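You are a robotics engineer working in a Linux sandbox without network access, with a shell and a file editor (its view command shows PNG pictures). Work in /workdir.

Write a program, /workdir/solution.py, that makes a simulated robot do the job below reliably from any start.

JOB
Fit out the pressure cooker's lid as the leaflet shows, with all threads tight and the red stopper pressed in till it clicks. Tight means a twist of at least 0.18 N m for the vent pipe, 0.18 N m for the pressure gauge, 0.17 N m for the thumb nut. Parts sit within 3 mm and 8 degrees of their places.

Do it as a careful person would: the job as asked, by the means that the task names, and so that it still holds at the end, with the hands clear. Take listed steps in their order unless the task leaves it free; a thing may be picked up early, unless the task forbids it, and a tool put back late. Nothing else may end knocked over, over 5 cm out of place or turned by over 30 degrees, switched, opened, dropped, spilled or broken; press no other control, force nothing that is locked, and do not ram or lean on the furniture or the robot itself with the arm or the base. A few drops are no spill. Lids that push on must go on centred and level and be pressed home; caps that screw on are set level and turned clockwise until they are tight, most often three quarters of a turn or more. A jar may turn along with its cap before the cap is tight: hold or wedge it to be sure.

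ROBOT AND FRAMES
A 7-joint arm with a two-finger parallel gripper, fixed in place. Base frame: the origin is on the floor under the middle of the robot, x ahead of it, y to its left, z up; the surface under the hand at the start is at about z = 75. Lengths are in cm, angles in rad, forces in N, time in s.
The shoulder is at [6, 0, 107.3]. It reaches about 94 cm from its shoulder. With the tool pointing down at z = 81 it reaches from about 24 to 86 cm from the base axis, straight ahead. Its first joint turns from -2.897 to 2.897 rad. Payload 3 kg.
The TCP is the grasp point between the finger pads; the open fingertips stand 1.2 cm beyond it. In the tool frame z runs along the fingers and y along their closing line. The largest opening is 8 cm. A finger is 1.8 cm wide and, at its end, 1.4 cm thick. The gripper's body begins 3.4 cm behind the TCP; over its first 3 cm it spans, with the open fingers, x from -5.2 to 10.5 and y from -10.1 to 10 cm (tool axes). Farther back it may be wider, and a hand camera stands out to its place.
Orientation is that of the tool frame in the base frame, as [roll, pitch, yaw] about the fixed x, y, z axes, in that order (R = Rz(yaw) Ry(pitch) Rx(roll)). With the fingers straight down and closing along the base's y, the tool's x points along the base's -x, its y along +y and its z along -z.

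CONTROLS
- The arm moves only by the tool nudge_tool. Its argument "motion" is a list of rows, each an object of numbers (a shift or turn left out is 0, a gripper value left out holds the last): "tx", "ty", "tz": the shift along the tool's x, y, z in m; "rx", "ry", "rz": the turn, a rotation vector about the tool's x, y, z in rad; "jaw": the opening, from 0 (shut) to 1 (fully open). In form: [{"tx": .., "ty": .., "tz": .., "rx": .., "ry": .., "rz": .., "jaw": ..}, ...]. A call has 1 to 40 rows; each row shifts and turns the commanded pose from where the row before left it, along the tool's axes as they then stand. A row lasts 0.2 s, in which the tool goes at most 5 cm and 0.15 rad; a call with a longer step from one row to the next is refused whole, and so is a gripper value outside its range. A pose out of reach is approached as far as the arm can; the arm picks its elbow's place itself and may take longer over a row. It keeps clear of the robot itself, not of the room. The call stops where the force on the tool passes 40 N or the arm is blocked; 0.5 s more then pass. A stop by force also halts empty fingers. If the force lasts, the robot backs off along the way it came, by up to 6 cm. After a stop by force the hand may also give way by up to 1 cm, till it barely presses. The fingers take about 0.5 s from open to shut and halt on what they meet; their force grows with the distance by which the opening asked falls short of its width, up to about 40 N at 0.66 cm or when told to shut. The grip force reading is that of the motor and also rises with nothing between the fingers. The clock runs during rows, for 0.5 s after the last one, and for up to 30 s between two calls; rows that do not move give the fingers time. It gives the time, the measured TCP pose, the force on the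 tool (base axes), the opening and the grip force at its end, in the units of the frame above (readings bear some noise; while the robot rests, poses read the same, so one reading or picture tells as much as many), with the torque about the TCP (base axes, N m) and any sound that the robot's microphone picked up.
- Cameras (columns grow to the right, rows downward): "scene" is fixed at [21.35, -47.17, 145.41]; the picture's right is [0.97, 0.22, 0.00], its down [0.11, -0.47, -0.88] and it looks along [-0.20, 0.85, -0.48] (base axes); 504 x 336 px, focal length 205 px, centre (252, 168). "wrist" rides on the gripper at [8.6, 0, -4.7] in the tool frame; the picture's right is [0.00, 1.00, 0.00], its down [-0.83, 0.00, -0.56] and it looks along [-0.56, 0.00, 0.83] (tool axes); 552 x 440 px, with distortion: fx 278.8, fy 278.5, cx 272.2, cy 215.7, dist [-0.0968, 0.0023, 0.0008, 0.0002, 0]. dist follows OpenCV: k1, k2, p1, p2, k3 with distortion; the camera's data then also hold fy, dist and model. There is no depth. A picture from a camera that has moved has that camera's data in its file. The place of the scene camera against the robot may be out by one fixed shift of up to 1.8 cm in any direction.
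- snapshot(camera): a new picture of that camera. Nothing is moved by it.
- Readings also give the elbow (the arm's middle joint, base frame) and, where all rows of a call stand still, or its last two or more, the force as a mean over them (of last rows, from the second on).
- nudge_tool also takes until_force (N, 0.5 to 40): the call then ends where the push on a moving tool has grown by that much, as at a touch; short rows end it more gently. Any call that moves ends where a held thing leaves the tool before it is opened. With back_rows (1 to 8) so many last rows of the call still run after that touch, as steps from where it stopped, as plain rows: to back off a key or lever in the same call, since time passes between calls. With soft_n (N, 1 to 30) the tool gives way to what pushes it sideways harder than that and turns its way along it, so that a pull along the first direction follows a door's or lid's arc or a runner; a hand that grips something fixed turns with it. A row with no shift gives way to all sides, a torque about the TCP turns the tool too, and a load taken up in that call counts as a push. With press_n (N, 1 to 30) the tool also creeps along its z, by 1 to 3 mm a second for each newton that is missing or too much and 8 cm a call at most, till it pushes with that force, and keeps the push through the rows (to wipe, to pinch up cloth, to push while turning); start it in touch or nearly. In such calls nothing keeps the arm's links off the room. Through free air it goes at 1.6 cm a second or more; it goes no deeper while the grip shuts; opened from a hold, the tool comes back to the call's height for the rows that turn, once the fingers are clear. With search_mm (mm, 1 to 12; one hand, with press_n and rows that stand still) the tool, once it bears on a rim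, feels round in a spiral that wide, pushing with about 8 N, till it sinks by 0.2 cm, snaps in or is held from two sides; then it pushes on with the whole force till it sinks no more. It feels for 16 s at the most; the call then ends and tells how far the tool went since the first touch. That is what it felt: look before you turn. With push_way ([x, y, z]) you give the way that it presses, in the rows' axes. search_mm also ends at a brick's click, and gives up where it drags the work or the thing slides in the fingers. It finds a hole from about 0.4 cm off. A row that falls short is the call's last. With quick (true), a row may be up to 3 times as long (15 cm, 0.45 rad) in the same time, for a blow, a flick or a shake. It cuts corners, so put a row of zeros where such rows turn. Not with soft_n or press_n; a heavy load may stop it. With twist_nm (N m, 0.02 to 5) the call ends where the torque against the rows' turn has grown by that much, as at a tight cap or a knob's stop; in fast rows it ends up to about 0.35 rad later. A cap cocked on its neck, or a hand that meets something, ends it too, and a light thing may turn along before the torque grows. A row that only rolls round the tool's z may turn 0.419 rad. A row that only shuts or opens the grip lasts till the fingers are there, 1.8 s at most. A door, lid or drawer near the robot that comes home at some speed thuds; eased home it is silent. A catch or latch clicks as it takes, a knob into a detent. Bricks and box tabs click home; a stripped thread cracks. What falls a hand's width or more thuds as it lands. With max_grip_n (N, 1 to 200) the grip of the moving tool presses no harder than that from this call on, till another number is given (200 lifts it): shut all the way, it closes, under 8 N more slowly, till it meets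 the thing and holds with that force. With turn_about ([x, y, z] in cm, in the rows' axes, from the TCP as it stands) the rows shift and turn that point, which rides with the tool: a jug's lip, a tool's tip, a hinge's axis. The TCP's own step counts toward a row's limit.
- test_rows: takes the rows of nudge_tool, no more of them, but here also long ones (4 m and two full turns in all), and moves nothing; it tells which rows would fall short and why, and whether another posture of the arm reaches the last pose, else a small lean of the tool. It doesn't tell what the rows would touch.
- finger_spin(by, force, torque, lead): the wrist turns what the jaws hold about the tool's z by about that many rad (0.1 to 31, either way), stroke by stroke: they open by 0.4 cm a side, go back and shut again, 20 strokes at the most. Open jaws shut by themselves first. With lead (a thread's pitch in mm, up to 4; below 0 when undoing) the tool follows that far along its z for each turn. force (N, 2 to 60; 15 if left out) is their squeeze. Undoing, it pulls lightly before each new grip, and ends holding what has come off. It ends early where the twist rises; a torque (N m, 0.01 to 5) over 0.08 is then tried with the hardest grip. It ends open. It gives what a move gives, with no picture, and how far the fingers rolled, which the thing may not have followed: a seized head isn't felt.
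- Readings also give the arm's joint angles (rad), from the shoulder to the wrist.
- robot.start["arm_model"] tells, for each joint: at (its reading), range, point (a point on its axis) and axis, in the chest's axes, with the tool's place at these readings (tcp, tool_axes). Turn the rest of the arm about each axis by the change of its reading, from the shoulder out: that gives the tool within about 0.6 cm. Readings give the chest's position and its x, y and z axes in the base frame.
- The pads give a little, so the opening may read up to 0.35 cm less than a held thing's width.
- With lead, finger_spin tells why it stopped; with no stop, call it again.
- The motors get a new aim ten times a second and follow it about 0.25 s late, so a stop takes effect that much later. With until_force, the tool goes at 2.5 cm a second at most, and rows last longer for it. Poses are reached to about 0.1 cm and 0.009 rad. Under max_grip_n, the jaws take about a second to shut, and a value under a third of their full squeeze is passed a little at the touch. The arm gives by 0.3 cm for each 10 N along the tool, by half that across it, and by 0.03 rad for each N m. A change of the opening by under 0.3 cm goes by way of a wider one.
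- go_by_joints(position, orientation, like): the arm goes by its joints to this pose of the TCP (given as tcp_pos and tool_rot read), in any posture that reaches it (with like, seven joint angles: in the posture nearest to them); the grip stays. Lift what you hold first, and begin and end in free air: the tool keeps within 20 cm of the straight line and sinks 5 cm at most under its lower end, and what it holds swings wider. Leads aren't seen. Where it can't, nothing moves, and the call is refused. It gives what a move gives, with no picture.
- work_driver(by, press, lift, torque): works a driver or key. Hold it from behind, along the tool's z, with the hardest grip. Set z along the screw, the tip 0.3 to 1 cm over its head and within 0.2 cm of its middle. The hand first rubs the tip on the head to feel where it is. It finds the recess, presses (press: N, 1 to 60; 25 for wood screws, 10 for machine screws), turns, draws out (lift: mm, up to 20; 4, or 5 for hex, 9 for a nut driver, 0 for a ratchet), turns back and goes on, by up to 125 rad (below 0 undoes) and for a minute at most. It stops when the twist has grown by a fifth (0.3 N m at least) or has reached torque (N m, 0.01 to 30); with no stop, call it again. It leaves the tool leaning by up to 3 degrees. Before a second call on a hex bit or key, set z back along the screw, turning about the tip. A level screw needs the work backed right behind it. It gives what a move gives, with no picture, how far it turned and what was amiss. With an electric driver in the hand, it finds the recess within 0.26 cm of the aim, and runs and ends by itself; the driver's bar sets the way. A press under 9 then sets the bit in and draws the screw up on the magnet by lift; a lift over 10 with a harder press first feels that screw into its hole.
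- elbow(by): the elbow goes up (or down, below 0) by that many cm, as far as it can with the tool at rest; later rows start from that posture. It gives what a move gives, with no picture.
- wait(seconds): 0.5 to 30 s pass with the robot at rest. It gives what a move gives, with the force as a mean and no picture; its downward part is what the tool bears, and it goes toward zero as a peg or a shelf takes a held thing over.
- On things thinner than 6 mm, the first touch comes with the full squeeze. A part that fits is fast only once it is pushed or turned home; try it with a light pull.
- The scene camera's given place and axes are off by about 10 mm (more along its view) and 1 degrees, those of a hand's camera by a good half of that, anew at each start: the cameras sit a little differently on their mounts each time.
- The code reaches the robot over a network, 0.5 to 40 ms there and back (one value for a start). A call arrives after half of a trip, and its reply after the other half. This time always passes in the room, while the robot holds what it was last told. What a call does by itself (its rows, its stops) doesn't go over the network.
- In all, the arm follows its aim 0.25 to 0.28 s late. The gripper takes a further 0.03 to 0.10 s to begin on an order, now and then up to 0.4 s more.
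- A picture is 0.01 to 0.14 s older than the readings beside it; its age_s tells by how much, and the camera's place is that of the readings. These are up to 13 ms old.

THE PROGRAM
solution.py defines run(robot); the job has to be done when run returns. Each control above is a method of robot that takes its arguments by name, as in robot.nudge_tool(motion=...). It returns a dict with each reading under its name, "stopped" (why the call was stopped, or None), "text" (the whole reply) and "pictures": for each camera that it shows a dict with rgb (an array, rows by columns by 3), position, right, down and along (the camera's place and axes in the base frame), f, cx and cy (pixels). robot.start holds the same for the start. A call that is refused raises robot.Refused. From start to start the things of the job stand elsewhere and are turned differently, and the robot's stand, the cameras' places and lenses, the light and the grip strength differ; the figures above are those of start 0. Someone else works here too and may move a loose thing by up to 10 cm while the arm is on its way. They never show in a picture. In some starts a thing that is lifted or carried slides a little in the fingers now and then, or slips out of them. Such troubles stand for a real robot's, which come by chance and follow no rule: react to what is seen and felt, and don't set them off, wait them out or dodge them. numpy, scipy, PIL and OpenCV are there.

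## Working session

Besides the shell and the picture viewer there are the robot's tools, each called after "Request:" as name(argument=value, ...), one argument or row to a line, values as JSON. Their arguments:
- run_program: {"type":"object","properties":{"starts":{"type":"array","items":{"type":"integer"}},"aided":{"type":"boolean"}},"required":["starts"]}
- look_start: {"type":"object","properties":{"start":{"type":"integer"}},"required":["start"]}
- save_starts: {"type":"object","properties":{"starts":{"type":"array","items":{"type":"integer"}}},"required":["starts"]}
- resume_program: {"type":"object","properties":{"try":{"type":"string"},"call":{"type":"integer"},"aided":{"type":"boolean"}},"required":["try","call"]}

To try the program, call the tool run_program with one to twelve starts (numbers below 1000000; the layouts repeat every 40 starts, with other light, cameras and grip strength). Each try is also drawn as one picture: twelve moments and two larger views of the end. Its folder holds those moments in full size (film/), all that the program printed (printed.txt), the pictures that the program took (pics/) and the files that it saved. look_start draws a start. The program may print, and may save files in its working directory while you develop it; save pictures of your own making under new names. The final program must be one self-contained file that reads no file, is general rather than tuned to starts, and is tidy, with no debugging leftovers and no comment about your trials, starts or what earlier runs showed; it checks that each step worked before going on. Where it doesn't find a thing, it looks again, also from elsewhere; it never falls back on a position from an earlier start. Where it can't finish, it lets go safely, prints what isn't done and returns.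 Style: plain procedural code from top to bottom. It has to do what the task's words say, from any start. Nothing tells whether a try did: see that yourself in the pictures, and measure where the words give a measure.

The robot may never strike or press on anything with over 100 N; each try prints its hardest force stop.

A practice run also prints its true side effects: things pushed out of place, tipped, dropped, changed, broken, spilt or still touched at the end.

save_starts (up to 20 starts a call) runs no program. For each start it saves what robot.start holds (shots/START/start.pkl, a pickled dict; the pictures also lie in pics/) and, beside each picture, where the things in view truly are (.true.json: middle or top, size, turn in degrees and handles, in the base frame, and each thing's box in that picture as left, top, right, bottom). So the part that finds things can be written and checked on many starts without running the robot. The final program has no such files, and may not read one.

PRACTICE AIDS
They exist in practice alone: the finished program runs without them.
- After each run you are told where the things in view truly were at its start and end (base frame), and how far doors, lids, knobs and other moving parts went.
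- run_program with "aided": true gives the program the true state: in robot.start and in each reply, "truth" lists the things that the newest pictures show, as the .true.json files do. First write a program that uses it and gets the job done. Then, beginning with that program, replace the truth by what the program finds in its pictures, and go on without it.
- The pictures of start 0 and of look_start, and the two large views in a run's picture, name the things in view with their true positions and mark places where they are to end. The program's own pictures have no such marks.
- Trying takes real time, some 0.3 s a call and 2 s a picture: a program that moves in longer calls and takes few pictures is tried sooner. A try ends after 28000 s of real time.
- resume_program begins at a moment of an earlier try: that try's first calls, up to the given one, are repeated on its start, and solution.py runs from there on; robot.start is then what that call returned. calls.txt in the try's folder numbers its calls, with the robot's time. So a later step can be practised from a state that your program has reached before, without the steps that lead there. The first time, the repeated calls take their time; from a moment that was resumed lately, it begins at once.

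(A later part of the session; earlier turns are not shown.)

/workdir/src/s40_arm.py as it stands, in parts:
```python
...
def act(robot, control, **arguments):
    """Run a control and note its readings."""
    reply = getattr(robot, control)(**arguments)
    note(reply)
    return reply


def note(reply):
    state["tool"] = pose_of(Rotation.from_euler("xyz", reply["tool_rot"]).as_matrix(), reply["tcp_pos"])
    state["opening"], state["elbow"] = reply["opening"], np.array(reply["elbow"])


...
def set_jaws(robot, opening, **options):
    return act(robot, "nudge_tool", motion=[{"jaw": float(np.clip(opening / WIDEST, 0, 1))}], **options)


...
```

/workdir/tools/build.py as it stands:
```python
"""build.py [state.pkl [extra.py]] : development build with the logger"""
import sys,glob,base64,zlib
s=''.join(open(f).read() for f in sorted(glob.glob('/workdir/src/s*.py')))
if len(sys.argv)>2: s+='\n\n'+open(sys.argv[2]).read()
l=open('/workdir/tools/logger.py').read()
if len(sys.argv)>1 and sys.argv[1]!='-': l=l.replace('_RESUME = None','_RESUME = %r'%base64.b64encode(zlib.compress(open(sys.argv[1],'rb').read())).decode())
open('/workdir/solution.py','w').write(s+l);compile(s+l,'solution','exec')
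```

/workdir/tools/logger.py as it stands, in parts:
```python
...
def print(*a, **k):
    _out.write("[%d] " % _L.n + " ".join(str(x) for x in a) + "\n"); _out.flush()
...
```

View /workdir/runs/013_start10/film.png

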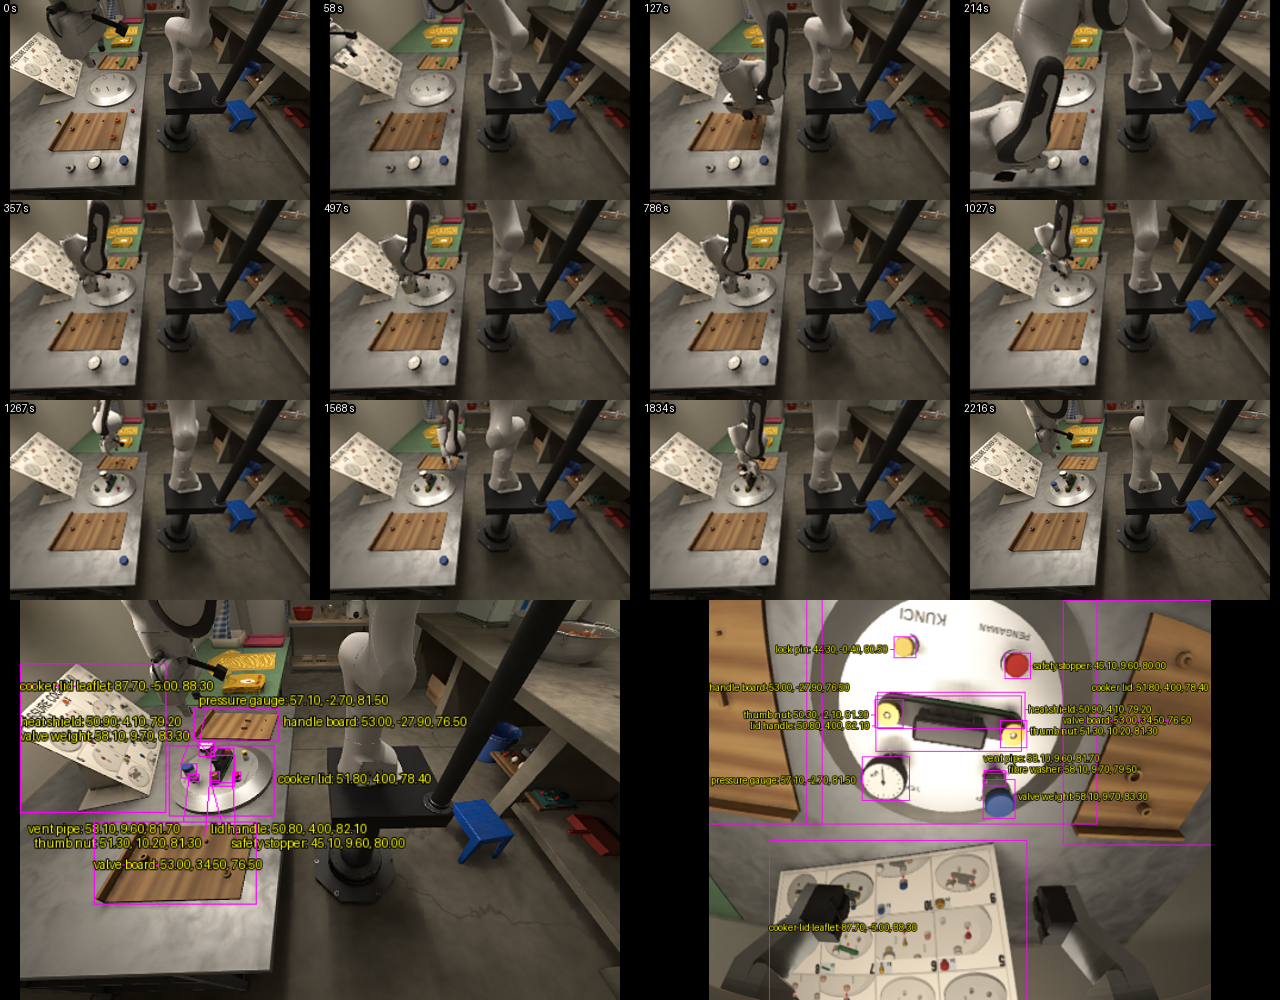

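```bash
cd /workdir; cp -r runs/013_start10 data/; cat > tools/showlog.py <<'E'
import sys,json,re
run,a,b=sys.argv[1],int(sys.argv[2]),int(sys.argv[3]);only=sys.argv[4] if len(sys.argv)>4 else None
for l in open(f'/workdir/runs/{run}/log.jsonl'):
    l=json.loads(l)
    if a<=l['n']<=b and (not only or l['call']==only):
        t=[x for x in l['text'].split('\n') if not x.startswith(('joint','elbow','chest'))]
        t='|'.join(t).replace('contact_force','F').replace('tcp_pos','p').replace('tool_rot','R').replace('grasp_force','g').replace('opening','o').replace('moment','M').replace(', ',',').replace(': ',':').replace('clock:','').replace('the force on the tool changed by as much as was asked','FORCE').replace("; the commanded pose now lies on the row's line,as far along as the tool got",'').replace('fingers rolled','rolled').replace('mean force','mF')
        print(l['n'],l['call'][:6],{k:v for k,v in l.get('args',{}).items() if k not in('camera','push_way')} if not only else '',t[:260])
E
python tools/showlog.py 013_start10 127 134; python tools/showlog.py 013_start10 135 230 finger_spin | awk 'NR%4==0' | cut -c1-200; python tools/showlog.py 013_start10 285 288;  python tools/showlog.py 013_start10 498 505;  python tools/showlog.py 013_start10 315 317; python tools/showlog.py 013_start10 326 328
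```

```text
127 nudge_ {'motion': 4, 'until_force': 3} 227.9|p:[58.01,9.75,82.51]|R:[3.136,-0.002,-1.435]|F:[-0.6,0.1,0.2]|M:[0.01,-0.02,-0.02]|o:2.44|g:21.4
128 nudge_ {'motion': 13, 'until_force': 3, 'soft_n': 1} 230.2|p:[58.0,9.77,81.62]|R:[3.138,-0.002,-1.435]|F:[-0.9,0.7,-0.7]|M:[0.02,-0.02,0.05]|o:2.44|g:21.7|stopped in row 9:FORCE
129 nudge_ {'motion': 1, 'max_grip_n': 200} 231.4|p:[58.0,9.77,81.62]|R:[3.138,-0.002,-1.435]|F:[0.1,0.1,-3.3]|mF:[0.12,0.55,-2.63]|M:[0.02,-0.05,-0.05]|o:2.47|g:35.4
130 finger {'by': 1.5, 'force': 15, 'torque': 0.24, 'lead': 1.5} 238.1|p:[58.01,9.7,81.87]|R:[-3.141,-0.007,-2.934]|F:[-0.1,0.5,0.0]|mF:[0.16,0.24,0.06]|M:[0.04,0.0,0.02]|o:3.9|g:0.1|rolled:1.501|strokes:2
131 nudge_ {'motion': 14} 241.5|p:[57.97,9.82,81.9]|R:[-3.138,0.0,-1.43]|F:[0.0,0.3,0.0]|M:[-0.02,-0.01,0.01]|o:3.9|g:0.1
132 finger {'by': 1.5, 'force': 15, 'torque': 0.24, 'lead': 1.5} 248.9|p:[58.14,9.69,81.88]|R:[-3.138,0.002,-2.927]|F:[0.2,0.1,-0.1]|mF:[-0.05,-0.11,-0.06]|M:[0.01,0.0,0.03]|o:3.9|g:0.0|rolled:1.501|strokes:2
133 nudge_ {'motion': 14} 252.3|p:[58.04,9.83,81.83]|R:[-3.14,0.003,-1.436]|F:[0.4,0.6,0.3]|M:[-0.02,-0.02,0.03]|o:3.9|g:0.1
134 finger {'by': 1.5, 'force': 15, 'torque': 0.24, 'lead': 1.5} 259.7|p:[58.17,9.7,81.79]|R:[3.14,0.002,-2.937]|F:[0.2,0.4,0.9]|mF:[0.03,-0.05,0.06]|M:[0.02,-0.03,-0.01]|o:4.0|g:0.0|rolled:1.501|strokes:2
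142 finger  302.8|p:[58.1,9.7,81.77]|R:[-3.138,0.0,-2.934]|F:[-0.1,0.2,-0.4]|mF:[0.04,-0.16,-0.25]|M:[0.02,0.02,-0.02]|o:4.04|g:0.1|rolled:1.501|strokes:2
150 finger  346.2|p:[58.13,9.7,81.7]|R:[3.14,-0.005,-2.934]|F:[-0.4,-1.0,0.3]|mF:[0.11,-0.02,-0.33]|M:[-0.01,0.0,0.0]|o:3.88|g:0.0|rolled:1.501|strokes:2
158 finger  399.7|p:[57.94,9.7,81.48]|R:[-3.142,0.0,-2.22]|F:[0.1,-0.1,0.2]|mF:[0.05,0.04,-0.06]|M:[-0.02,0.0,0.0]|o:3.89|g:0.1|rolled:1.501|strokes:2
166 finger  447.4|p:[58.1,9.85,81.47]|R:[3.14,-0.004,-2.932]|F:[-1.0,0.0,0.2]|mF:[-0.07,0.0,0.01]|M:[-0.01,-0.02,0.02]|o:3.88|g:0.1|rolled:1.501|strokes:2
174 finger  497.3|p:[58.26,9.83,81.39]|R:[-3.14,-0.002,-2.937]|F:[-0.4,-0.2,0.5]|mF:[0.0,-0.46,0.04]|M:[-0.02,0.01,-0.01]|o:3.91|g:0.1|rolled:1.501|strokes:2
182 finger  545.9|p:[58.05,9.72,81.39]|R:[3.141,0.0,-2.93]|F:[0.2,0.4,-0.2]|mF:[0.04,-0.11,0.15]|M:[0.01,0.0,0.03]|o:3.94|g:0.0|rolled:1.501|strokes:2
190 finger  593.9|p:[57.91,9.63,81.39]|R:[3.142,0.005,-2.93]|F:[-0.1,0.3,0.0]|mF:[0.08,0.48,0.08]|M:[0.03,-0.03,0.01]|o:3.88|g:0.0|rolled:1.501|strokes:2
198 finger  640.9|p:[58.1,9.84,81.29]|R:[3.14,-0.005,-2.931]|F:[0.2,0.1,0.7]|mF:[-0.07,-0.03,0.18]|M:[0.01,0.01,0.01]|o:3.93|g:0.1|rolled:1.501|strokes:2
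206 finger  689.5|p:[58.13,9.95,81.24]|R:[3.138,-0.002,-2.929]|F:[-0.1,0.2,-0.2]|mF:[0.11,-0.06,0.07]|M:[0.01,0.0,0.03]|o:3.93|g:0.0|rolled:1.501|strokes:2
214 finger  738.0|p:[57.86,9.73,81.38]|R:[-3.136,-0.001,-2.925]|F:[0.4,-0.1,-0.6]|mF:[-0.4,0.02,0.28]|M:[-0.01,-0.01,-0.02]|o:3.92|g:0.0|rolled:1.501|strokes:2
222 finger  786.1|p:[57.98,9.82,81.25]|R:[3.142,0.003,-2.927]|F:[-0.4,0.2,-0.6]|mF:[0.03,0.13,-0.15]|M:[-0.02,-0.01,-0.01]|o:3.93|g:0.0|rolled:1.501|strokes:2
285 finger {'by': 1.5, 'force': 15, 'torque': 0.24, 'lead': 1.5} 1007.3|p:[56.98,-2.57,82.63]|R:[-3.14,0.0,3.14]|F:[-0.2,-0.6,0.3]|mF:[-0.14,0.08,-0.14]|M:[0.0,-0.02,-0.01]|o:7.11|g:0.0|rolled:1.501|strokes:2
286 nudge_ {'motion': 14} 1010.7|p:[56.97,-2.63,82.59]|R:[-3.14,-0.002,-1.653]|F:[0.3,0.1,-0.4]|M:[0.01,-0.01,-0.05]|o:7.11|g:0.0
287 finger {'by': 1.5, 'force': 15, 'torque': 0.24, 'lead': 1.5} 1027.2|p:[56.96,-2.58,82.53]|R:[3.14,-0.003,-2.201]|F:[-0.1,0.4,0.1]|mF:[-0.08,-0.06,0.21]|M:[0.01,-0.02,0.02]|o:7.18|g:0.0|rolled:0.942|strokes:2|stopped:the twist at the wrist rose to the torque asked for
288 nudge_ {'motion': 1} 1028.1|p:[56.96,-2.58,82.53]|R:[3.14,-0.003,-2.201]|F:[0.0,0.1,-0.7]|mF:[0.15,0.2,-0.26]|M:[0.04,0.02,0.01]|o:5.79|g:0.1
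498 finger {'by': 1.5, 'force': 15, 'torque': 0.23, 'lead': 1.5} 1509.0|p:[51.31,10.45,81.86]|R:[-3.141,-0.002,-2.365]|F:[-0.5,-0.4,-0.3]|mF:[-0.04,0.21,-0.03]|M:[0.0,0.0,0.0]|o:3.49|g:0.0|rolled:1.501|strokes:2
499 nudge_ {'motion': 14} 1512.3|p:[51.19,10.43,81.77]|R:[-3.142,-0.005,-0.86]|F:[1.1,0.0,0.7]|M:[-0.03,0.02,-0.01]|o:3.49|g:0.1
500 finger {'by': 1.5, 'force': 15, 'torque': 0.23, 'lead': 1.5} 1519.5|p:[51.28,10.44,81.75]|R:[3.141,-0.002,-2.367]|F:[0.3,-0.2,0.2]|mF:[0.07,0.42,0.23]|M:[-0.02,0.02,-0.05]|o:3.49|g:0.0|rolled:1.501|strokes:2
501 nudge_ {'motion': 14} 1522.8|p:[51.13,10.4,81.73]|R:[-3.141,-0.002,-0.861]|F:[0.2,0.5,-0.4]|M:[0.0,0.01,-0.02]|o:3.49|g:0.1
502 finger {'by': 1.5, 'force': 15, 'torque': 0.23, 'lead': 1.5} 1530.0|p:[51.26,10.41,81.73]|R:[3.142,0.0,-2.361]|F:[0.4,-0.4,-0.7]|mF:[0.01,-0.01,0.1]|M:[0.0,0.0,-0.04]|o:3.52|g:0.0|rolled:1.501|strokes:2
503 nudge_ {'motion': 14} 1533.3|p:[50.79,10.48,81.55]|R:[3.135,0.005,-0.859]|F:[-7.8,0.1,-1.4]|M:[-0.01,0.08,-0.14]|o:3.64|g:2.9
504 finger {'by': 1.5, 'force': 15, 'torque': 0.23, 'lead': 1.5} 1534.9|p:[50.88,10.71,81.85]|R:[3.141,0.004,-0.864]|F:[0.7,0.3,0.7]|M:[0.01,0.01,0.02]|o:2.17|g:13.4|rolled:0.0|strokes:0|stopped:the grip shut on nothing
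505 nudge_ {'motion': 1} 1535.8|p:[50.86,10.66,81.85]|R:[-3.142,0.004,-0.869]|F:[-0.1,-0.2,0.2]|mF:[-0.19,0.2,0.27]|M:[-0.02,0.01,0.0]|o:3.31|g:0.1
315 nudge_ {'motion': 12, 'until_force': 4, 'soft_n': 1} 1070.9|p:[45.06,9.79,81.99]|R:[3.14,-0.002,-2.045]|F:[0.2,0.5,-0.3]|M:[0.01,-0.03,0.02]|o:1.97|g:21.6|stopped in row 9:FORCE
316 nudge_ {'motion': 4, 'press_n': 6, 'search_mm': 3} 1073.6|p:[44.98,9.75,81.21]|R:[3.14,0.0,-2.045]|F:[0.0,0.5,-0.8]|mF:[-1.44,-0.86,3.26]|M:[0.02,-0.04,0.03]|o:1.97|g:21.5|the tool went since the first touch:[-0.06,-0.04,-0.72]|heard:snap|stopped in row 4:it sank and bears again,or is held from two sides; the 
317 nudge_ {'motion': 1} 1074.5|p:[44.98,9.75,81.21]|R:[3.14,-0.002,-2.045]|F:[0.3,0.2,-0.9]|mF:[0.35,-0.2,-0.02]|M:[0.0,0.0,-0.03]|o:3.1|g:0.0
326 nudge_ {'motion': 11, 'until_force': 4} 1091.6|p:[45.12,9.67,82.37]|R:[3.138,-0.005,-2.046]|F:[-1.3,0.1,0.8]|M:[0.01,0.02,0.0]|o:0.0|g:25.8|stopped in row 9:FORCE
327 nudge_ {'motion': 8, 'press_n': 15} 1093.7|p:[45.13,9.67,82.37]|R:[-3.14,0.0,-2.046]|F:[-2.4,-1.3,16.0]|mF:[-3.01,-1.11,14.56]|M:[-0.02,0.06,-0.01]|o:0.0|g:25.0
328 nudge_ {'motion': 4} 1095.1|p:[45.06,9.71,84.76]|R:[3.14,-0.002,-2.046]|F:[-0.4,0.0,0.6]|M:[0.01,0.01,0.0]|o:0.0|g:25.2
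```

```bash
cd /workdir; python - <<'E'
import json
for l in open('runs/013_start10/log.jsonl'):
    l=json.loads(l)
    if l['call']=='snapshot' and l['n'] in (126,234,237,251,292,462,509,512,530,590,593,627):
        print(l['n'],[(t['name'][-4:],t['centre'],t['yaw'],t['tilt']) for t in l['truth'] if t['name'] in('vent pipe','pressure gauge','thumb nut') and abs(t['centre'][1])<12])
E
ls runs/013_start10/pics | wc -l
```

```text
126 [('pipe', [58.0, 9.8, 84.7], 81.0, 0)]
234 [('pipe', [58.0, 9.8, 81.7], -23.0, 0)]
237 [('pipe', [58.0, 9.8, 81.7], -23.0, 0)]
292 [('pipe', [58.0, 9.8, 81.7], -23.0, 0), ('auge', [56.9, -2.6, 81.5], -48.0, 0)]
462 [('pipe', [58.0, 9.8, 81.7], -23.0, 0), ('auge', [56.9, -2.6, 81.5], -48.0, 0), (' nut', [51.3, 10.3, 84.8], 32.0, 0)]
509 [('pipe', [58.1, 9.6, 81.7], -23.0, 0), ('auge', [57.0, -2.7, 81.5], -48.0, 0), (' nut', [51.3, 10.2, 81.3], 156.0, 0)]
512 [('pipe', [58.1, 9.6, 81.7], -23.0, 0), ('auge', [57.0, -2.7, 81.5], -48.0, 0), (' nut', [51.3, 10.2, 81.3], 156.0, 0)]
590 [('pipe', [58.1, 9.6, 81.7], -23.0, 0), ('auge', [57.1, -2.7, 81.5], -48.0, 0), (' nut', [50.3, -2.1, 81.2], -18.0, 0)]
593 [('pipe', [58.1, 9.6, 81.7], -23.0, 0), ('auge', [57.1, -2.7, 81.5], -48.0, 0), (' nut', [50.3, -2.1, 81.2], -18.0, 0), (' nut', [51.3, 10.2, 81.3], 156.0, 0)]
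627 [('pipe', [58.1, 9.6, 81.7], -23.0, 0), ('auge', [57.1, -2.7, 81.5], -48.0, 0), (' nut', [50.3, -2.1, 81.2], -16.0, 0), (' nut', [51.3, 10.2, 81.3], 156.0, 0)]
348
```

```bash
cd /workdir; grep -o '"n": [0-9]*\|heard: [a-z ,]*' runs/013_start10/log.jsonl | grep -B1 heard | tr '\n' ' '; cat > tools/x_twist.py <<'E'
def truth(robot,name):
    r=robot.snapshot(camera='wrist');return [(t['centre'][2],t['yaw'],t['tilt']) for t in r['truth'] if t['name']==name]
def mz(robot,n=4):
    return np.mean([robot.nudge_tool(motion=[{}])['moment'][2] for _ in range(n)])
def run(robot):
    note(robot.start);print(robot.start['text'])
    N='vent pipe'
    print(truth(robot,N))
    for grip in (200,15):
      for k in range(2):
        set_jaws(robot,0,max_grip_n=grip)
        for j in range(7):
            r=act(robot,'nudge_tool',motion=[dict(rz=.1)]*2)
            print(grip,k,j,r['moment'],r['contact_force'],r['grasp_force'],r['opening'],r['tcp_pos'][2],round(r['tool_rot'][2],3),truth(robot,N),[l for l in r['text'].split('\n') if 'heard' in l])
        set_jaws(robot,3.8)
        r=act(robot,'nudge_tool',motion=[dict(rz=-.35)]*4);print('back',r['clock'],r['moment'],truth(robot,N))
E
python tools/build.py - tools/x_twist.py; sed -n 148,160p runs/013_start10/calls.txt
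```

```text
"n": 316 heard: snap 148 335.2 s finger_spin
149 338.7 s nudge_tool
150 346.2 s finger_spin
151 349.5 s nudge_tool
152 357.0 s finger_spin
153 360.4 s nudge_tool
154 367.8 s finger_spin
155 371.2 s nudge_tool
156 378.3 s finger_spin
157 381.7 s nudge_tool
158 399.7 s finger_spin
159 401.8 s nudge_tool
160 410.8 s finger_spin
```

Request:
resume_program(
  try="runs/013_start10",
  call=155,
  aided=true,
)

```text
start 10: the program ran to its end; ended at 416 s after 73 calls; force stops 0; side effects: none; picture: runs/014_start10/film.png
truly, at the start (base frame, cm): cooker lid middle [51.8, 3.8, 78.4], turned -94.0 degrees; fibre washer middle [42.0, 39.0, 77.0], turned -90.0 degrees; fibre washer middle [42.0, 30.0, 77.0], turned -90.0 degrees; valve weight middle [35.1, 49.3, 76.5], turned -167.0 degrees; lock pin middle [71.5, 30.8, 76.6], turned -177.0 degrees; heat shield middle [50.0, -27.5, 77.2], turned -94.0 degrees; lid handle middle [36.1, -34.4, 77.5], turned -94.0 degrees; vent pipe middle [55.8, 51.5, 76.9], turned 74.0 degrees; pressure gauge middle [46.2, 50.2, 76.7], turned -25.0 degrees; safety stopper middle [35.0, 24.3, 76.1], turned -126.0 degrees; thumb nut middle [41.6, -18.6, 76.5], turned -29.0 degrees; thumb nut middle [55.0, -26.5, 76.5], turned -85.0 degrees; valve board middle [53.0, 34.5, 76.5], turned -90.0 degrees
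truly, at the end (base frame, cm): cooker lid middle [51.8, 3.9, 78.4], turned -93.0 degrees; fibre washer middle [57.2, -2.6, 79.5], turned -141.0 degrees; fibre washer middle [57.9, 9.7, 79.5], turned -123.0 degrees; valve weight middle [35.1, 49.3, 76.5], turned -167.0 degrees; lock pin middle [71.5, 30.8, 76.6], turned -177.0 degrees; heat shield middle [50.0, -27.5, 77.2], turned -94.0 degrees; lid handle middle [36.1, -34.4, 77.5], turned -94.0 degrees; vent pipe middle [58.0, 9.7, 81.7], turned -20.0 degrees; pressure gauge middle [46.2, 50.2, 76.7], turned -25.0 degrees; safety stopper middle [35.0, 24.3, 76.1], turned -126.0 degrees; valve board middle [53.0, 34.5, 76.5], turned -90.0 degrees; cooker lid leaflet middle [87.7, -5.0, 88.3], turned -74.0 degrees; handle board middle [53.0, -27.7, 76.5], turned -94.0 degrees
```

```bash
cd /workdir; cut -c1-200 runs/014_start10/notes.txt | tail -40
```

```text
grasp_force: 0.1
joint angles: [-0.176, 0.424, 0.333, 2.285, -0.307, 0.469, -1.314]
elbow: [26.28, -1.1, 132.87]
joints allow a turn about the tool's z of: [4.363, -2.793]
chest position: [-0.01, 0.02, 107.31]
chest axes: [[1.0, 0.0, 0.0], [0.0, 1.0, 0.0], [0.0, 0.0, 1.0]]
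[1] [(81.7, 41.0, 0)]
[4] 200 0 0 [0.02, 0.01, -0.01] [0.6, 0.1, 0.2] 36.0 2.48 81.54 -1.627 [(81.7, 29.0, 0)] []
[6] 200 0 1 [-0.01, -0.07, -0.03] [-3.3, -0.3, 1.4] 36.0 2.48 81.54 -1.831 [(81.7, 17.0, 0)] []
[8] 200 0 2 [0.0, -0.07, 0.03] [-2.1, -0.8, 0.2] 36.0 2.48 81.53 -2.028 [(81.7, 6.0, 0)] []
[10] 200 0 3 [-0.02, 0.01, 0.05] [-0.2, 0.0, 0.0] 35.9 2.48 81.53 -2.227 [(81.7, -5.0, 0)] []
[12] 200 0 4 [0.0, -0.02, 0.31] [0.9, -1.6, 0.6] 35.3 2.48 81.53 -2.419 [(81.7, -16.0, 0)] []
[14] 200 0 5 [-0.18, -0.06, 0.14] [0.1, 0.8, -0.7] 35.9 2.51 81.55 -2.62 [(81.7, -18.0, 0)] []
[16] 200 0 6 [-0.08, -0.03, 0.05] [1.2, -2.9, -0.6] 36.7 2.52 81.6 -2.829 [(81.7, -18.0, 0)] []
[19] back 382.8 [0.01, -0.04, 0.01] [(81.7, -18.0, 0)]
[22] 200 1 0 [0.04, 0.1, 0.19] [-2.3, 0.1, 0.4] 36.0 2.49 81.59 -1.62 [(81.7, -18.0, 0)] []
[24] 200 1 1 [0.06, 0.14, 0.24] [-1.1, 0.1, -0.2] 35.8 2.51 81.59 -1.82 [(81.7, -19.0, 0)] []
[26] 200 1 2 [-0.01, 0.03, 0.11] [-6.0, -1.3, 2.7] 36.3 2.5 81.64 -2.026 [(81.7, -19.0, 0)] []
[28] 200 1 3 [-0.04, -0.03, 0.21] [-0.3, 2.6, 3.3] 35.9 2.46 81.61 -2.222 [(81.7, -19.0, 0)] []
[30] 200 1 4 [0.01, 0.04, 0.25] [-0.4, -0.2, 1.9] 35.8 2.47 81.6 -2.423 [(81.7, -19.0, 0)] []
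[32] 200 1 5 [-0.08, 0.01, 0.23] [1.0, 0.0, 0.3] 36.3 2.48 81.58 -2.618 [(81.7, -19.0, 0)] []
[34] 200 1 6 [0.0, 0.04, 0.05] [0.4, -0.4, 0.8] 36.2 2.47 81.58 -2.829 [(81.7, -20.0, 0)] []
[37] back 392.9 [-0.01, 0.02, -0.01] [(81.7, -20.0, 0)]
[40] 15 0 0 [-0.02, -0.05, 0.07] [-3.5, -0.4, 1.4] 13.3 2.49 81.56 -1.625 [(81.7, -20.0, 0)] []
[42] 15 0 1 [0.06, 0.01, 0.08] [-1.6, 0.9, 0.8] 15.2 2.57 81.57 -1.829 [(81.7, -20.0, 0)] []
[44] 15 0 2 [-0.02, 0.01, -0.01] [-1.0, -1.2, 0.8] 15.1 2.57 81.56 -2.026 [(81.7, -20.0, 0)] []
[46] 15 0 3 [-0.01, -0.01, 0.14] [0.8, 0.0, 0.1] 13.0 2.48 81.56 -2.227 [(81.7, -20.0, 0)] []
[48] 15 0 4 [-0.01, 0.0, 0.02] [1.6, 0.4, -0.5] 13.4 2.5 81.55 -2.426 [(81.7, -20.0, 0)] []
[50] 15 0 5 [-0.03, -0.02, 0.07] [0.4, -0.6, 0.2] 15.8 2.58 81.55 -2.623 [(81.7, -20.0, 0)] []
[52] 15 0 6 [-0.01, -0.03, 0.02] [0.0, -0.2, 1.0] 15.2 2.55 81.56 -2.831 [(81.7, -20.0, 0)] []
[55] back 403.7 [0.01, -0.03, -0.03] [(81.7, -20.0, 0)]
[58] 15 1 0 [0.0, 0.09, 0.09] [-3.8, -2.0, 1.3] 13.6 2.49 81.56 -1.628 [(81.7, -20.0, 0)] []
[60] 15 1 1 [-0.02, -0.08, 0.09] [-3.8, 1.2, 0.3] 16.0 2.57 81.55 -1.827 [(81.7, -20.0, 0)] []
[62] 15 1 2 [-0.01, 0.07, 0.06] [-4.8, 0.3, 0.1] 15.5 2.57 81.53 -2.024 [(81.7, -20.0, 0)] []
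[64] 15 1 3 [-0.07, -0.07, 0.12] [1.7, 0.8, -2.6] 13.9 2.52 81.53 -2.223 [(81.7, -20.0, 0)] []
[66] 15 1 4 [-0.01, 0.03, 0.04] [-1.1, 0.1, 0.1] 14.0 2.52 81.61 -2.431 [(81.7, -20.0, 0)] []
[68] 15 1 5 [0.09, 0.02, 0.09] [0.5, 0.5, 0.4] 15.7 2.55 81.65 -2.63 [(81.7, -20.0, 0)] []
[70] 15 1 6 [-0.05, 0.03, -0.12] [0.0, -0.2, -0.5] 15.2 2.54 81.65 -2.829 [(81.7, -20.0, 0)] []
[73] back 415.8 [0.01, -0.01, -0.03] [(81.7, -20.0, 0)]
[73] END t 66 cpu 1 clock 415.8
```

```bash
cd /workdir; ls; wc -l src/*.py tools/*.py; cat src/s10_const.py src/s25_models.py
```

```text
data
pics
runs
shots
solution.py
src
start0
tools
v
    37 src/s10_const.py
   164 src/s20_shapes.py
    92 src/s25_models.py
   150 src/s30_see.py
    94 src/s32_match.py
   152 src/s34_search.py
   159 src/s36_world.py
   150 src/s40_arm.py
   250 src/s50_plan.py
   162 src/s60_look.py
   202 src/s70_work.py
    63 tools/base.py
     7 tools/build.py
     7 tools/cam.py
    22 tools/dev.py
    54 tools/exp.py
    23 tools/g1.py
    37 tools/g2.py
    37 tools/geo.py
    39 tools/logger.py
    11 tools/sheet.py
     8 tools/showlog.py
    43 tools/surv.py
    28 tools/survey_run.py
    11 tools/t_close.py
    37 tools/t_plan.py
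    18 tools/t_survey.py
     6 tools/truth.py
    16 tools/x_twist.py
  2079 total
import functools
import itertools

import cv2
import numpy as np
from scipy.spatial.transform import Rotation

UP = np.array([0.0, 0.0, 1.0])
CAMERA_ON_TOOL = np.array([[0, -0.8266, -0.5628, 8.57], [1, 0, 0, 0], [0, -0.5628, 0.8266, -4.72], [0, 0, 0, 1]])
MOUNT_SPREAD = [0.6, 0.6, 1.0, 0.015, 0.015, 0.015]
FINGER_HALF = 0.95
FINGER_BOXES = [(0, 1.4, -0.85, 1.0), (0.7, 2.1, -1.7, -0.85), (1.3, 2.8, -3.5, -1.7)]
PALM_BOX = [[-2.1, -10.2, -9.5], [2.1, 10.2, -3.4]]
RAY_STEPS = np.concatenate([[0.06, 0.14], np.arange(0.25, 2, 0.22), np.arange(2, 7, 0.45)])
EDGE_FLOOR = 3.0
state = {"mount": np.eye(4), "doubt": 0.7, "table": 75.0, "white": np.ones(3, np.float32),
         "lid": None, "stands": [], "parts": [], "grip": None}
CAMERA_SLOPE = np.arctan2(0.8266, 0.5628)
WRIST_MIDDLE, WRIST_TRAVEL = 0.785, 2.78
UPPER_ARM, FOREARM, FOREARM_KINK, WRIST_OFFSET, HAND_LENGTH = 32.66, 39.28, 0.212, 8.8, 20.7
SHORTEST_SPAN, LONGEST_SPAN = 23.0, 71.7
WIDEST = 8.0
SKIN_GAP, MAP_CELL, MAP_HALF = 0.1, 0.15, 700
CROSS = np.array([[0, 0, 0], [1.5, 0, 0], [-1.5, 0, 0], [0, 1.5, 0], [0, -1.5, 0]])
SURE = 0.55
FOUND = 0.44
DOWN = np.diag([-1.0, 1, -1])
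FINGER_TIP, FINGER_GAP, ARM_RADIUS = 1.2, 0.08, 7.5
HAND_BOXES = [PALM_BOX, [[-3.2, -10.2, -9.5], [3.2, 10.2, -5]], [[-5.2, -1.8, -8.7], [-2, 1.8, -5]],
              [[7.7, -1.6, -9], [11.8, 1.6, -5.5]], [[3, -1.6, -11], [10, 1.6, -7.5]]]
HAND_RINGS = [(5, -10), (9.5, -12), (9.5, -16), (7, -21)]
STROKE = 1.5
LID_SEEN = 0.42
REGRASP_COST = 5.0
GRIP_FORCE, THREAD_LEAD, TWIST_MARGIN = 25, 1.5, 0.06
LID_VIEWS = [(0, 27, 66), (-1.6, 21, 56), (-0.5, 19, 46), (0.7, 21, 62), (1.8, 19, 48), (3.0, 22, 60)]
TABLE_VIEWS = [(0, 50), (-26, 50), (-52, 50), (-46, 76), (-27, 76), (-9, 76), (9, 76), (27, 76), (46, 76), (52, 50), (26, 50)]


def peg(radius, low, high, at=(0, 0), gap=0.17):
    return body([(radius + 1, low), (radius, low), (radius, high), (0, high)], at, gap=gap)


def socket(radius, bore, low, high, at):
    return body([(radius + 1, low), (radius, low), (radius, high), (bore, high), (bore, low)], at)


def block(half_x, half_y, low, high, at=(0, 0), gap=0.5):
    return body([(0, low), (0.02, low), (0.02, high), (0, high)], at, (half_x - 0.02, half_y - 0.02), gap=gap)


def mushroom(stem, head, neck, height, bevel, gap):
    return body([(0, 0), (stem - 0.1, 0), (stem, 0.1), (stem, neck), (head, neck), (head, height - bevel),
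                 (head - bevel, height), (0, height)], gap=gap)


def strip(radius, height):
    return [body([(0, 0), (radius, 0), (radius, height), (0, height)], half=(STUD_X, 0), gap=0.3),
            hole(0.35, height, (-STUD_X, 0)), hole(0.35, height, (STUD_X, 0))]


# The lid's frame lies in the middle of its flat top, with y toward the two threaded bosses.
VENT, DIAL, RELIEF, LOCK = (-6.2, 5.8), (6.2, 5.8), (-5.0, -7.2), (5.0, -7.2)
STUD_X, STUD_Y = 6.2, -1.0
LID_RADIUS, LID_FLAT, LID_SLOPE, LID_HEIGHT = 16.4, 12.2, 2.2, 3.8
LID_DISH = [body([(0, -LID_HEIGHT), (LID_RADIUS, -LID_HEIGHT), (LID_RADIUS, -LID_SLOPE), (LID_FLAT, 0), (0, 0)], gap=0.6)]
LID_FITTINGS = ([body([(2.5, 0), (1.3, 0), (1.3, 0.38), (0.49, 0.38), (0.49, 1.88), (0, 1.88)], at) for at in (VENT, DIAL)]
                + [peg(0.29, 0, 3.0, (x, STUD_Y)) for x in (-STUD_X, STUD_X)]
                + [socket(1.2, 0.72, 0, 1.12, RELIEF), socket(0.95, 0.52, 0, 2.02, LOCK)])

# Each part's frame lies in the middle of its foot, with z up along its axis.
SHAPES = {
    "washer": [body([(0.58, 0), (0.6, 0), (1.3, 0), (1.3, 0.6), (0.58, 0.6), (0.58, 0)])],
    "vent pipe": [body([(0.52, 1), (0.52, 0), (1.32, 0), (1.32, 1.55), (0.4, 1.55), (0.4, 3.68), (0.28, 3.8), (0, 3.8)], gap=0.14)],
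    "gauge": [mushroom(1.1, 2.39, 1.93, 3.4, 0.21, 0.22)],
    "stopper": [mushroom(0.59, 1.04, 1.1, 2.2, 0.1, 0.13)],
    "lock pin": [mushroom(0.39, 0.79, 2.1, 3.3, 0.08, 0.12)],
    "heat shield": strip(1.58, 0.8),
    "handle": strip(1.28, 0.9) + [block(0.47, 0.8, 0.9, 3.5, (x, 0), 0.3) for x in (-2.7, 2.7)]
    + [body([(0, 3.5), (0.2, 3.5), (0.34, 3.64), (0.34, 4.79), (0.2, 4.93), (0, 4.93)], half=(2.91, 0.72), gap=0.3)],
    "thumb nut": [body([(0.32, 1), (0.32, 0), (1.15, 0), (1.15, 1.4), (0.32, 1.4), (0.32, 0.4)], gap=0.14)],
    "weight": [body([(0, 0), (1.6, 0), (1.6, 2.81), (1.41, 3.0), (0, 3.0)]),
               body([(1.9, 1.6), (1.6, 1.85), (1.62, 2.8)], solid=False)],
}

PAINTED = {"weight": [peg(1.6, 1.85, 3.0)], "lock pin": [peg(0.79, 2.1, 3.3)]}

# A board's frame lies on the table under its middle, with y toward its rail; the leaflet's at its foot.
BOARD = [block(10, 15, 0, 0.8), block(10, 0.4, 0.8, 3.0, (0, 14.6))]
VALVE_PEGS = [peg(0.45, 0.8, 1.6, (4.5, -3.5)), socket(1.1, 0.65, 0.8, 1.6, (4.5, 4.5)), socket(0.9, 0.45, 0.8, 2.2, (0, 10))]
SHAPES.update({
    "lid": LID_DISH + LID_FITTINGS,
    "valve board": BOARD + VALVE_PEGS + [peg(radius, 0.8, top, (x, -11)) for x in (-4.5, 4.5)
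                                         for radius, top in ((0.9, 1.7), (0.3, 2.2))],
    "handle board": BOARD + [peg(0.25, 0.8, 1.6, (x, -10.5)) for x in (-4, 4)] + [block(7, 1.2, 0.8, 1.8, (0, -3))],
    "leaflet": [block(21.5, 2.5, 0, 9, (0, 2)), block(21.5, 2.3, 0, 18, (0, 6.7)), block(21.5, 5.5, 0, 27, (0, 14.4))],
})

# Hue (degrees) with its tolerance, and the least and most saturation.
PAINTS = {"red": (3, 5, 0.5, 2), "orange": (19, 2.5, 0.62, 2), "brass": (40, 4, 0.62, 2), "yellow": (46, 3, 0.55, 2),
          "green": (128, 10, 0.28, 2), "blue": (220, 10, 0.4, 2), "wood": (30, 5, 0.3, 2), "paper": (40, 20, 0.05, 0.25)}
PAINT_WEIGHT = 0.6

# For each part, the easiest to find first: its paint and the size of that spot, how many spots to try,
# whether it is round and whether it is the same upside down, its grips (height, half height, width, turn), the heights of its foot over the lid
# when seated and when it first meets what guides it, how far it may fall home, and the twist that makes it tight.
PARTS = {
    "heat shield": dict(paint="green", size=3.0, tries=3, round=False, flips=True, grips=[(0.4, 0.4, 3.16, 0)],
                        seat=0.0, mouth=3.0, fall=0.6, twist=None),
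    "handle": dict(paint="black", size=2.5, tries=3, round=False, flips=False,
                   grips=[(4.2, 0.58, 2.16, 0), (4.2, 0.58, 6.5, np.pi / 2)], seat=0.8, mouth=3.0, fall=0.6, twist=None),
    "weight": dict(paint="blue", size=0.7, tries=3, round=True, flips=False, grips=[(1.9, 0.9, 3.2, 0)],
                   seat=2.55, mouth=4.78, fall=0.6, twist=None),
    "stopper": dict(paint="red", size=0.6, tries=3, round=True, flips=False, grips=[(1.62, 0.5, 2.08, 0)],
                    seat=0.05, mouth=1.12, fall=0.5, twist=None),
    "washer": dict(paint="orange", size=0.6, tries=4, round=True, flips=True, grips=[(0.3, 0.3, 2.6, 0)],
                   seat=0.38, mouth=1.88, fall=0.7, twist=None),
    "gauge": dict(paint="dial", size=1.4, tries=6, round=True, flips=False, grips=[(2.56, 0.62, 4.78, 0)],
                  seat=0.98, mouth=1.88, fall=0.0, twist=0.18),
    "lock pin": dict(paint="yellow", size=0.5, tries=3, round=True, flips=False, grips=[(2.66, 0.56, 1.58, 0)],
                     seat=0.0, mouth=2.02, fall=0.8, twist=None),
    "thumb nut": dict(paint="brass", size=0.6, tries=10, round=True, flips=True, grips=[(0.7, 0.7, 2.3, 0)],
                      seat=1.7, mouth=3.0, fall=0.0, twist=0.17),
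    "vent pipe": dict(paint="steel", size=0.7, tries=10, round=True, flips=False, grips=[(0.78, 0.77, 2.62, 0)],
                      seat=0.98, mouth=1.88, fall=0.0, twist=0.18),
}
LEAFLET_STEPS = [("washer", VENT), ("washer", DIAL), ("vent pipe", VENT), ("gauge", DIAL), ("stopper", RELIEF),
                 ("lock pin", LOCK), ("heat shield", (0, STUD_Y)), ("handle", (0, STUD_Y)),
                 ("thumb nut", (-STUD_X, STUD_Y)), ("thumb nut", (STUD_X, STUD_Y)), ("weight", VENT)]
```

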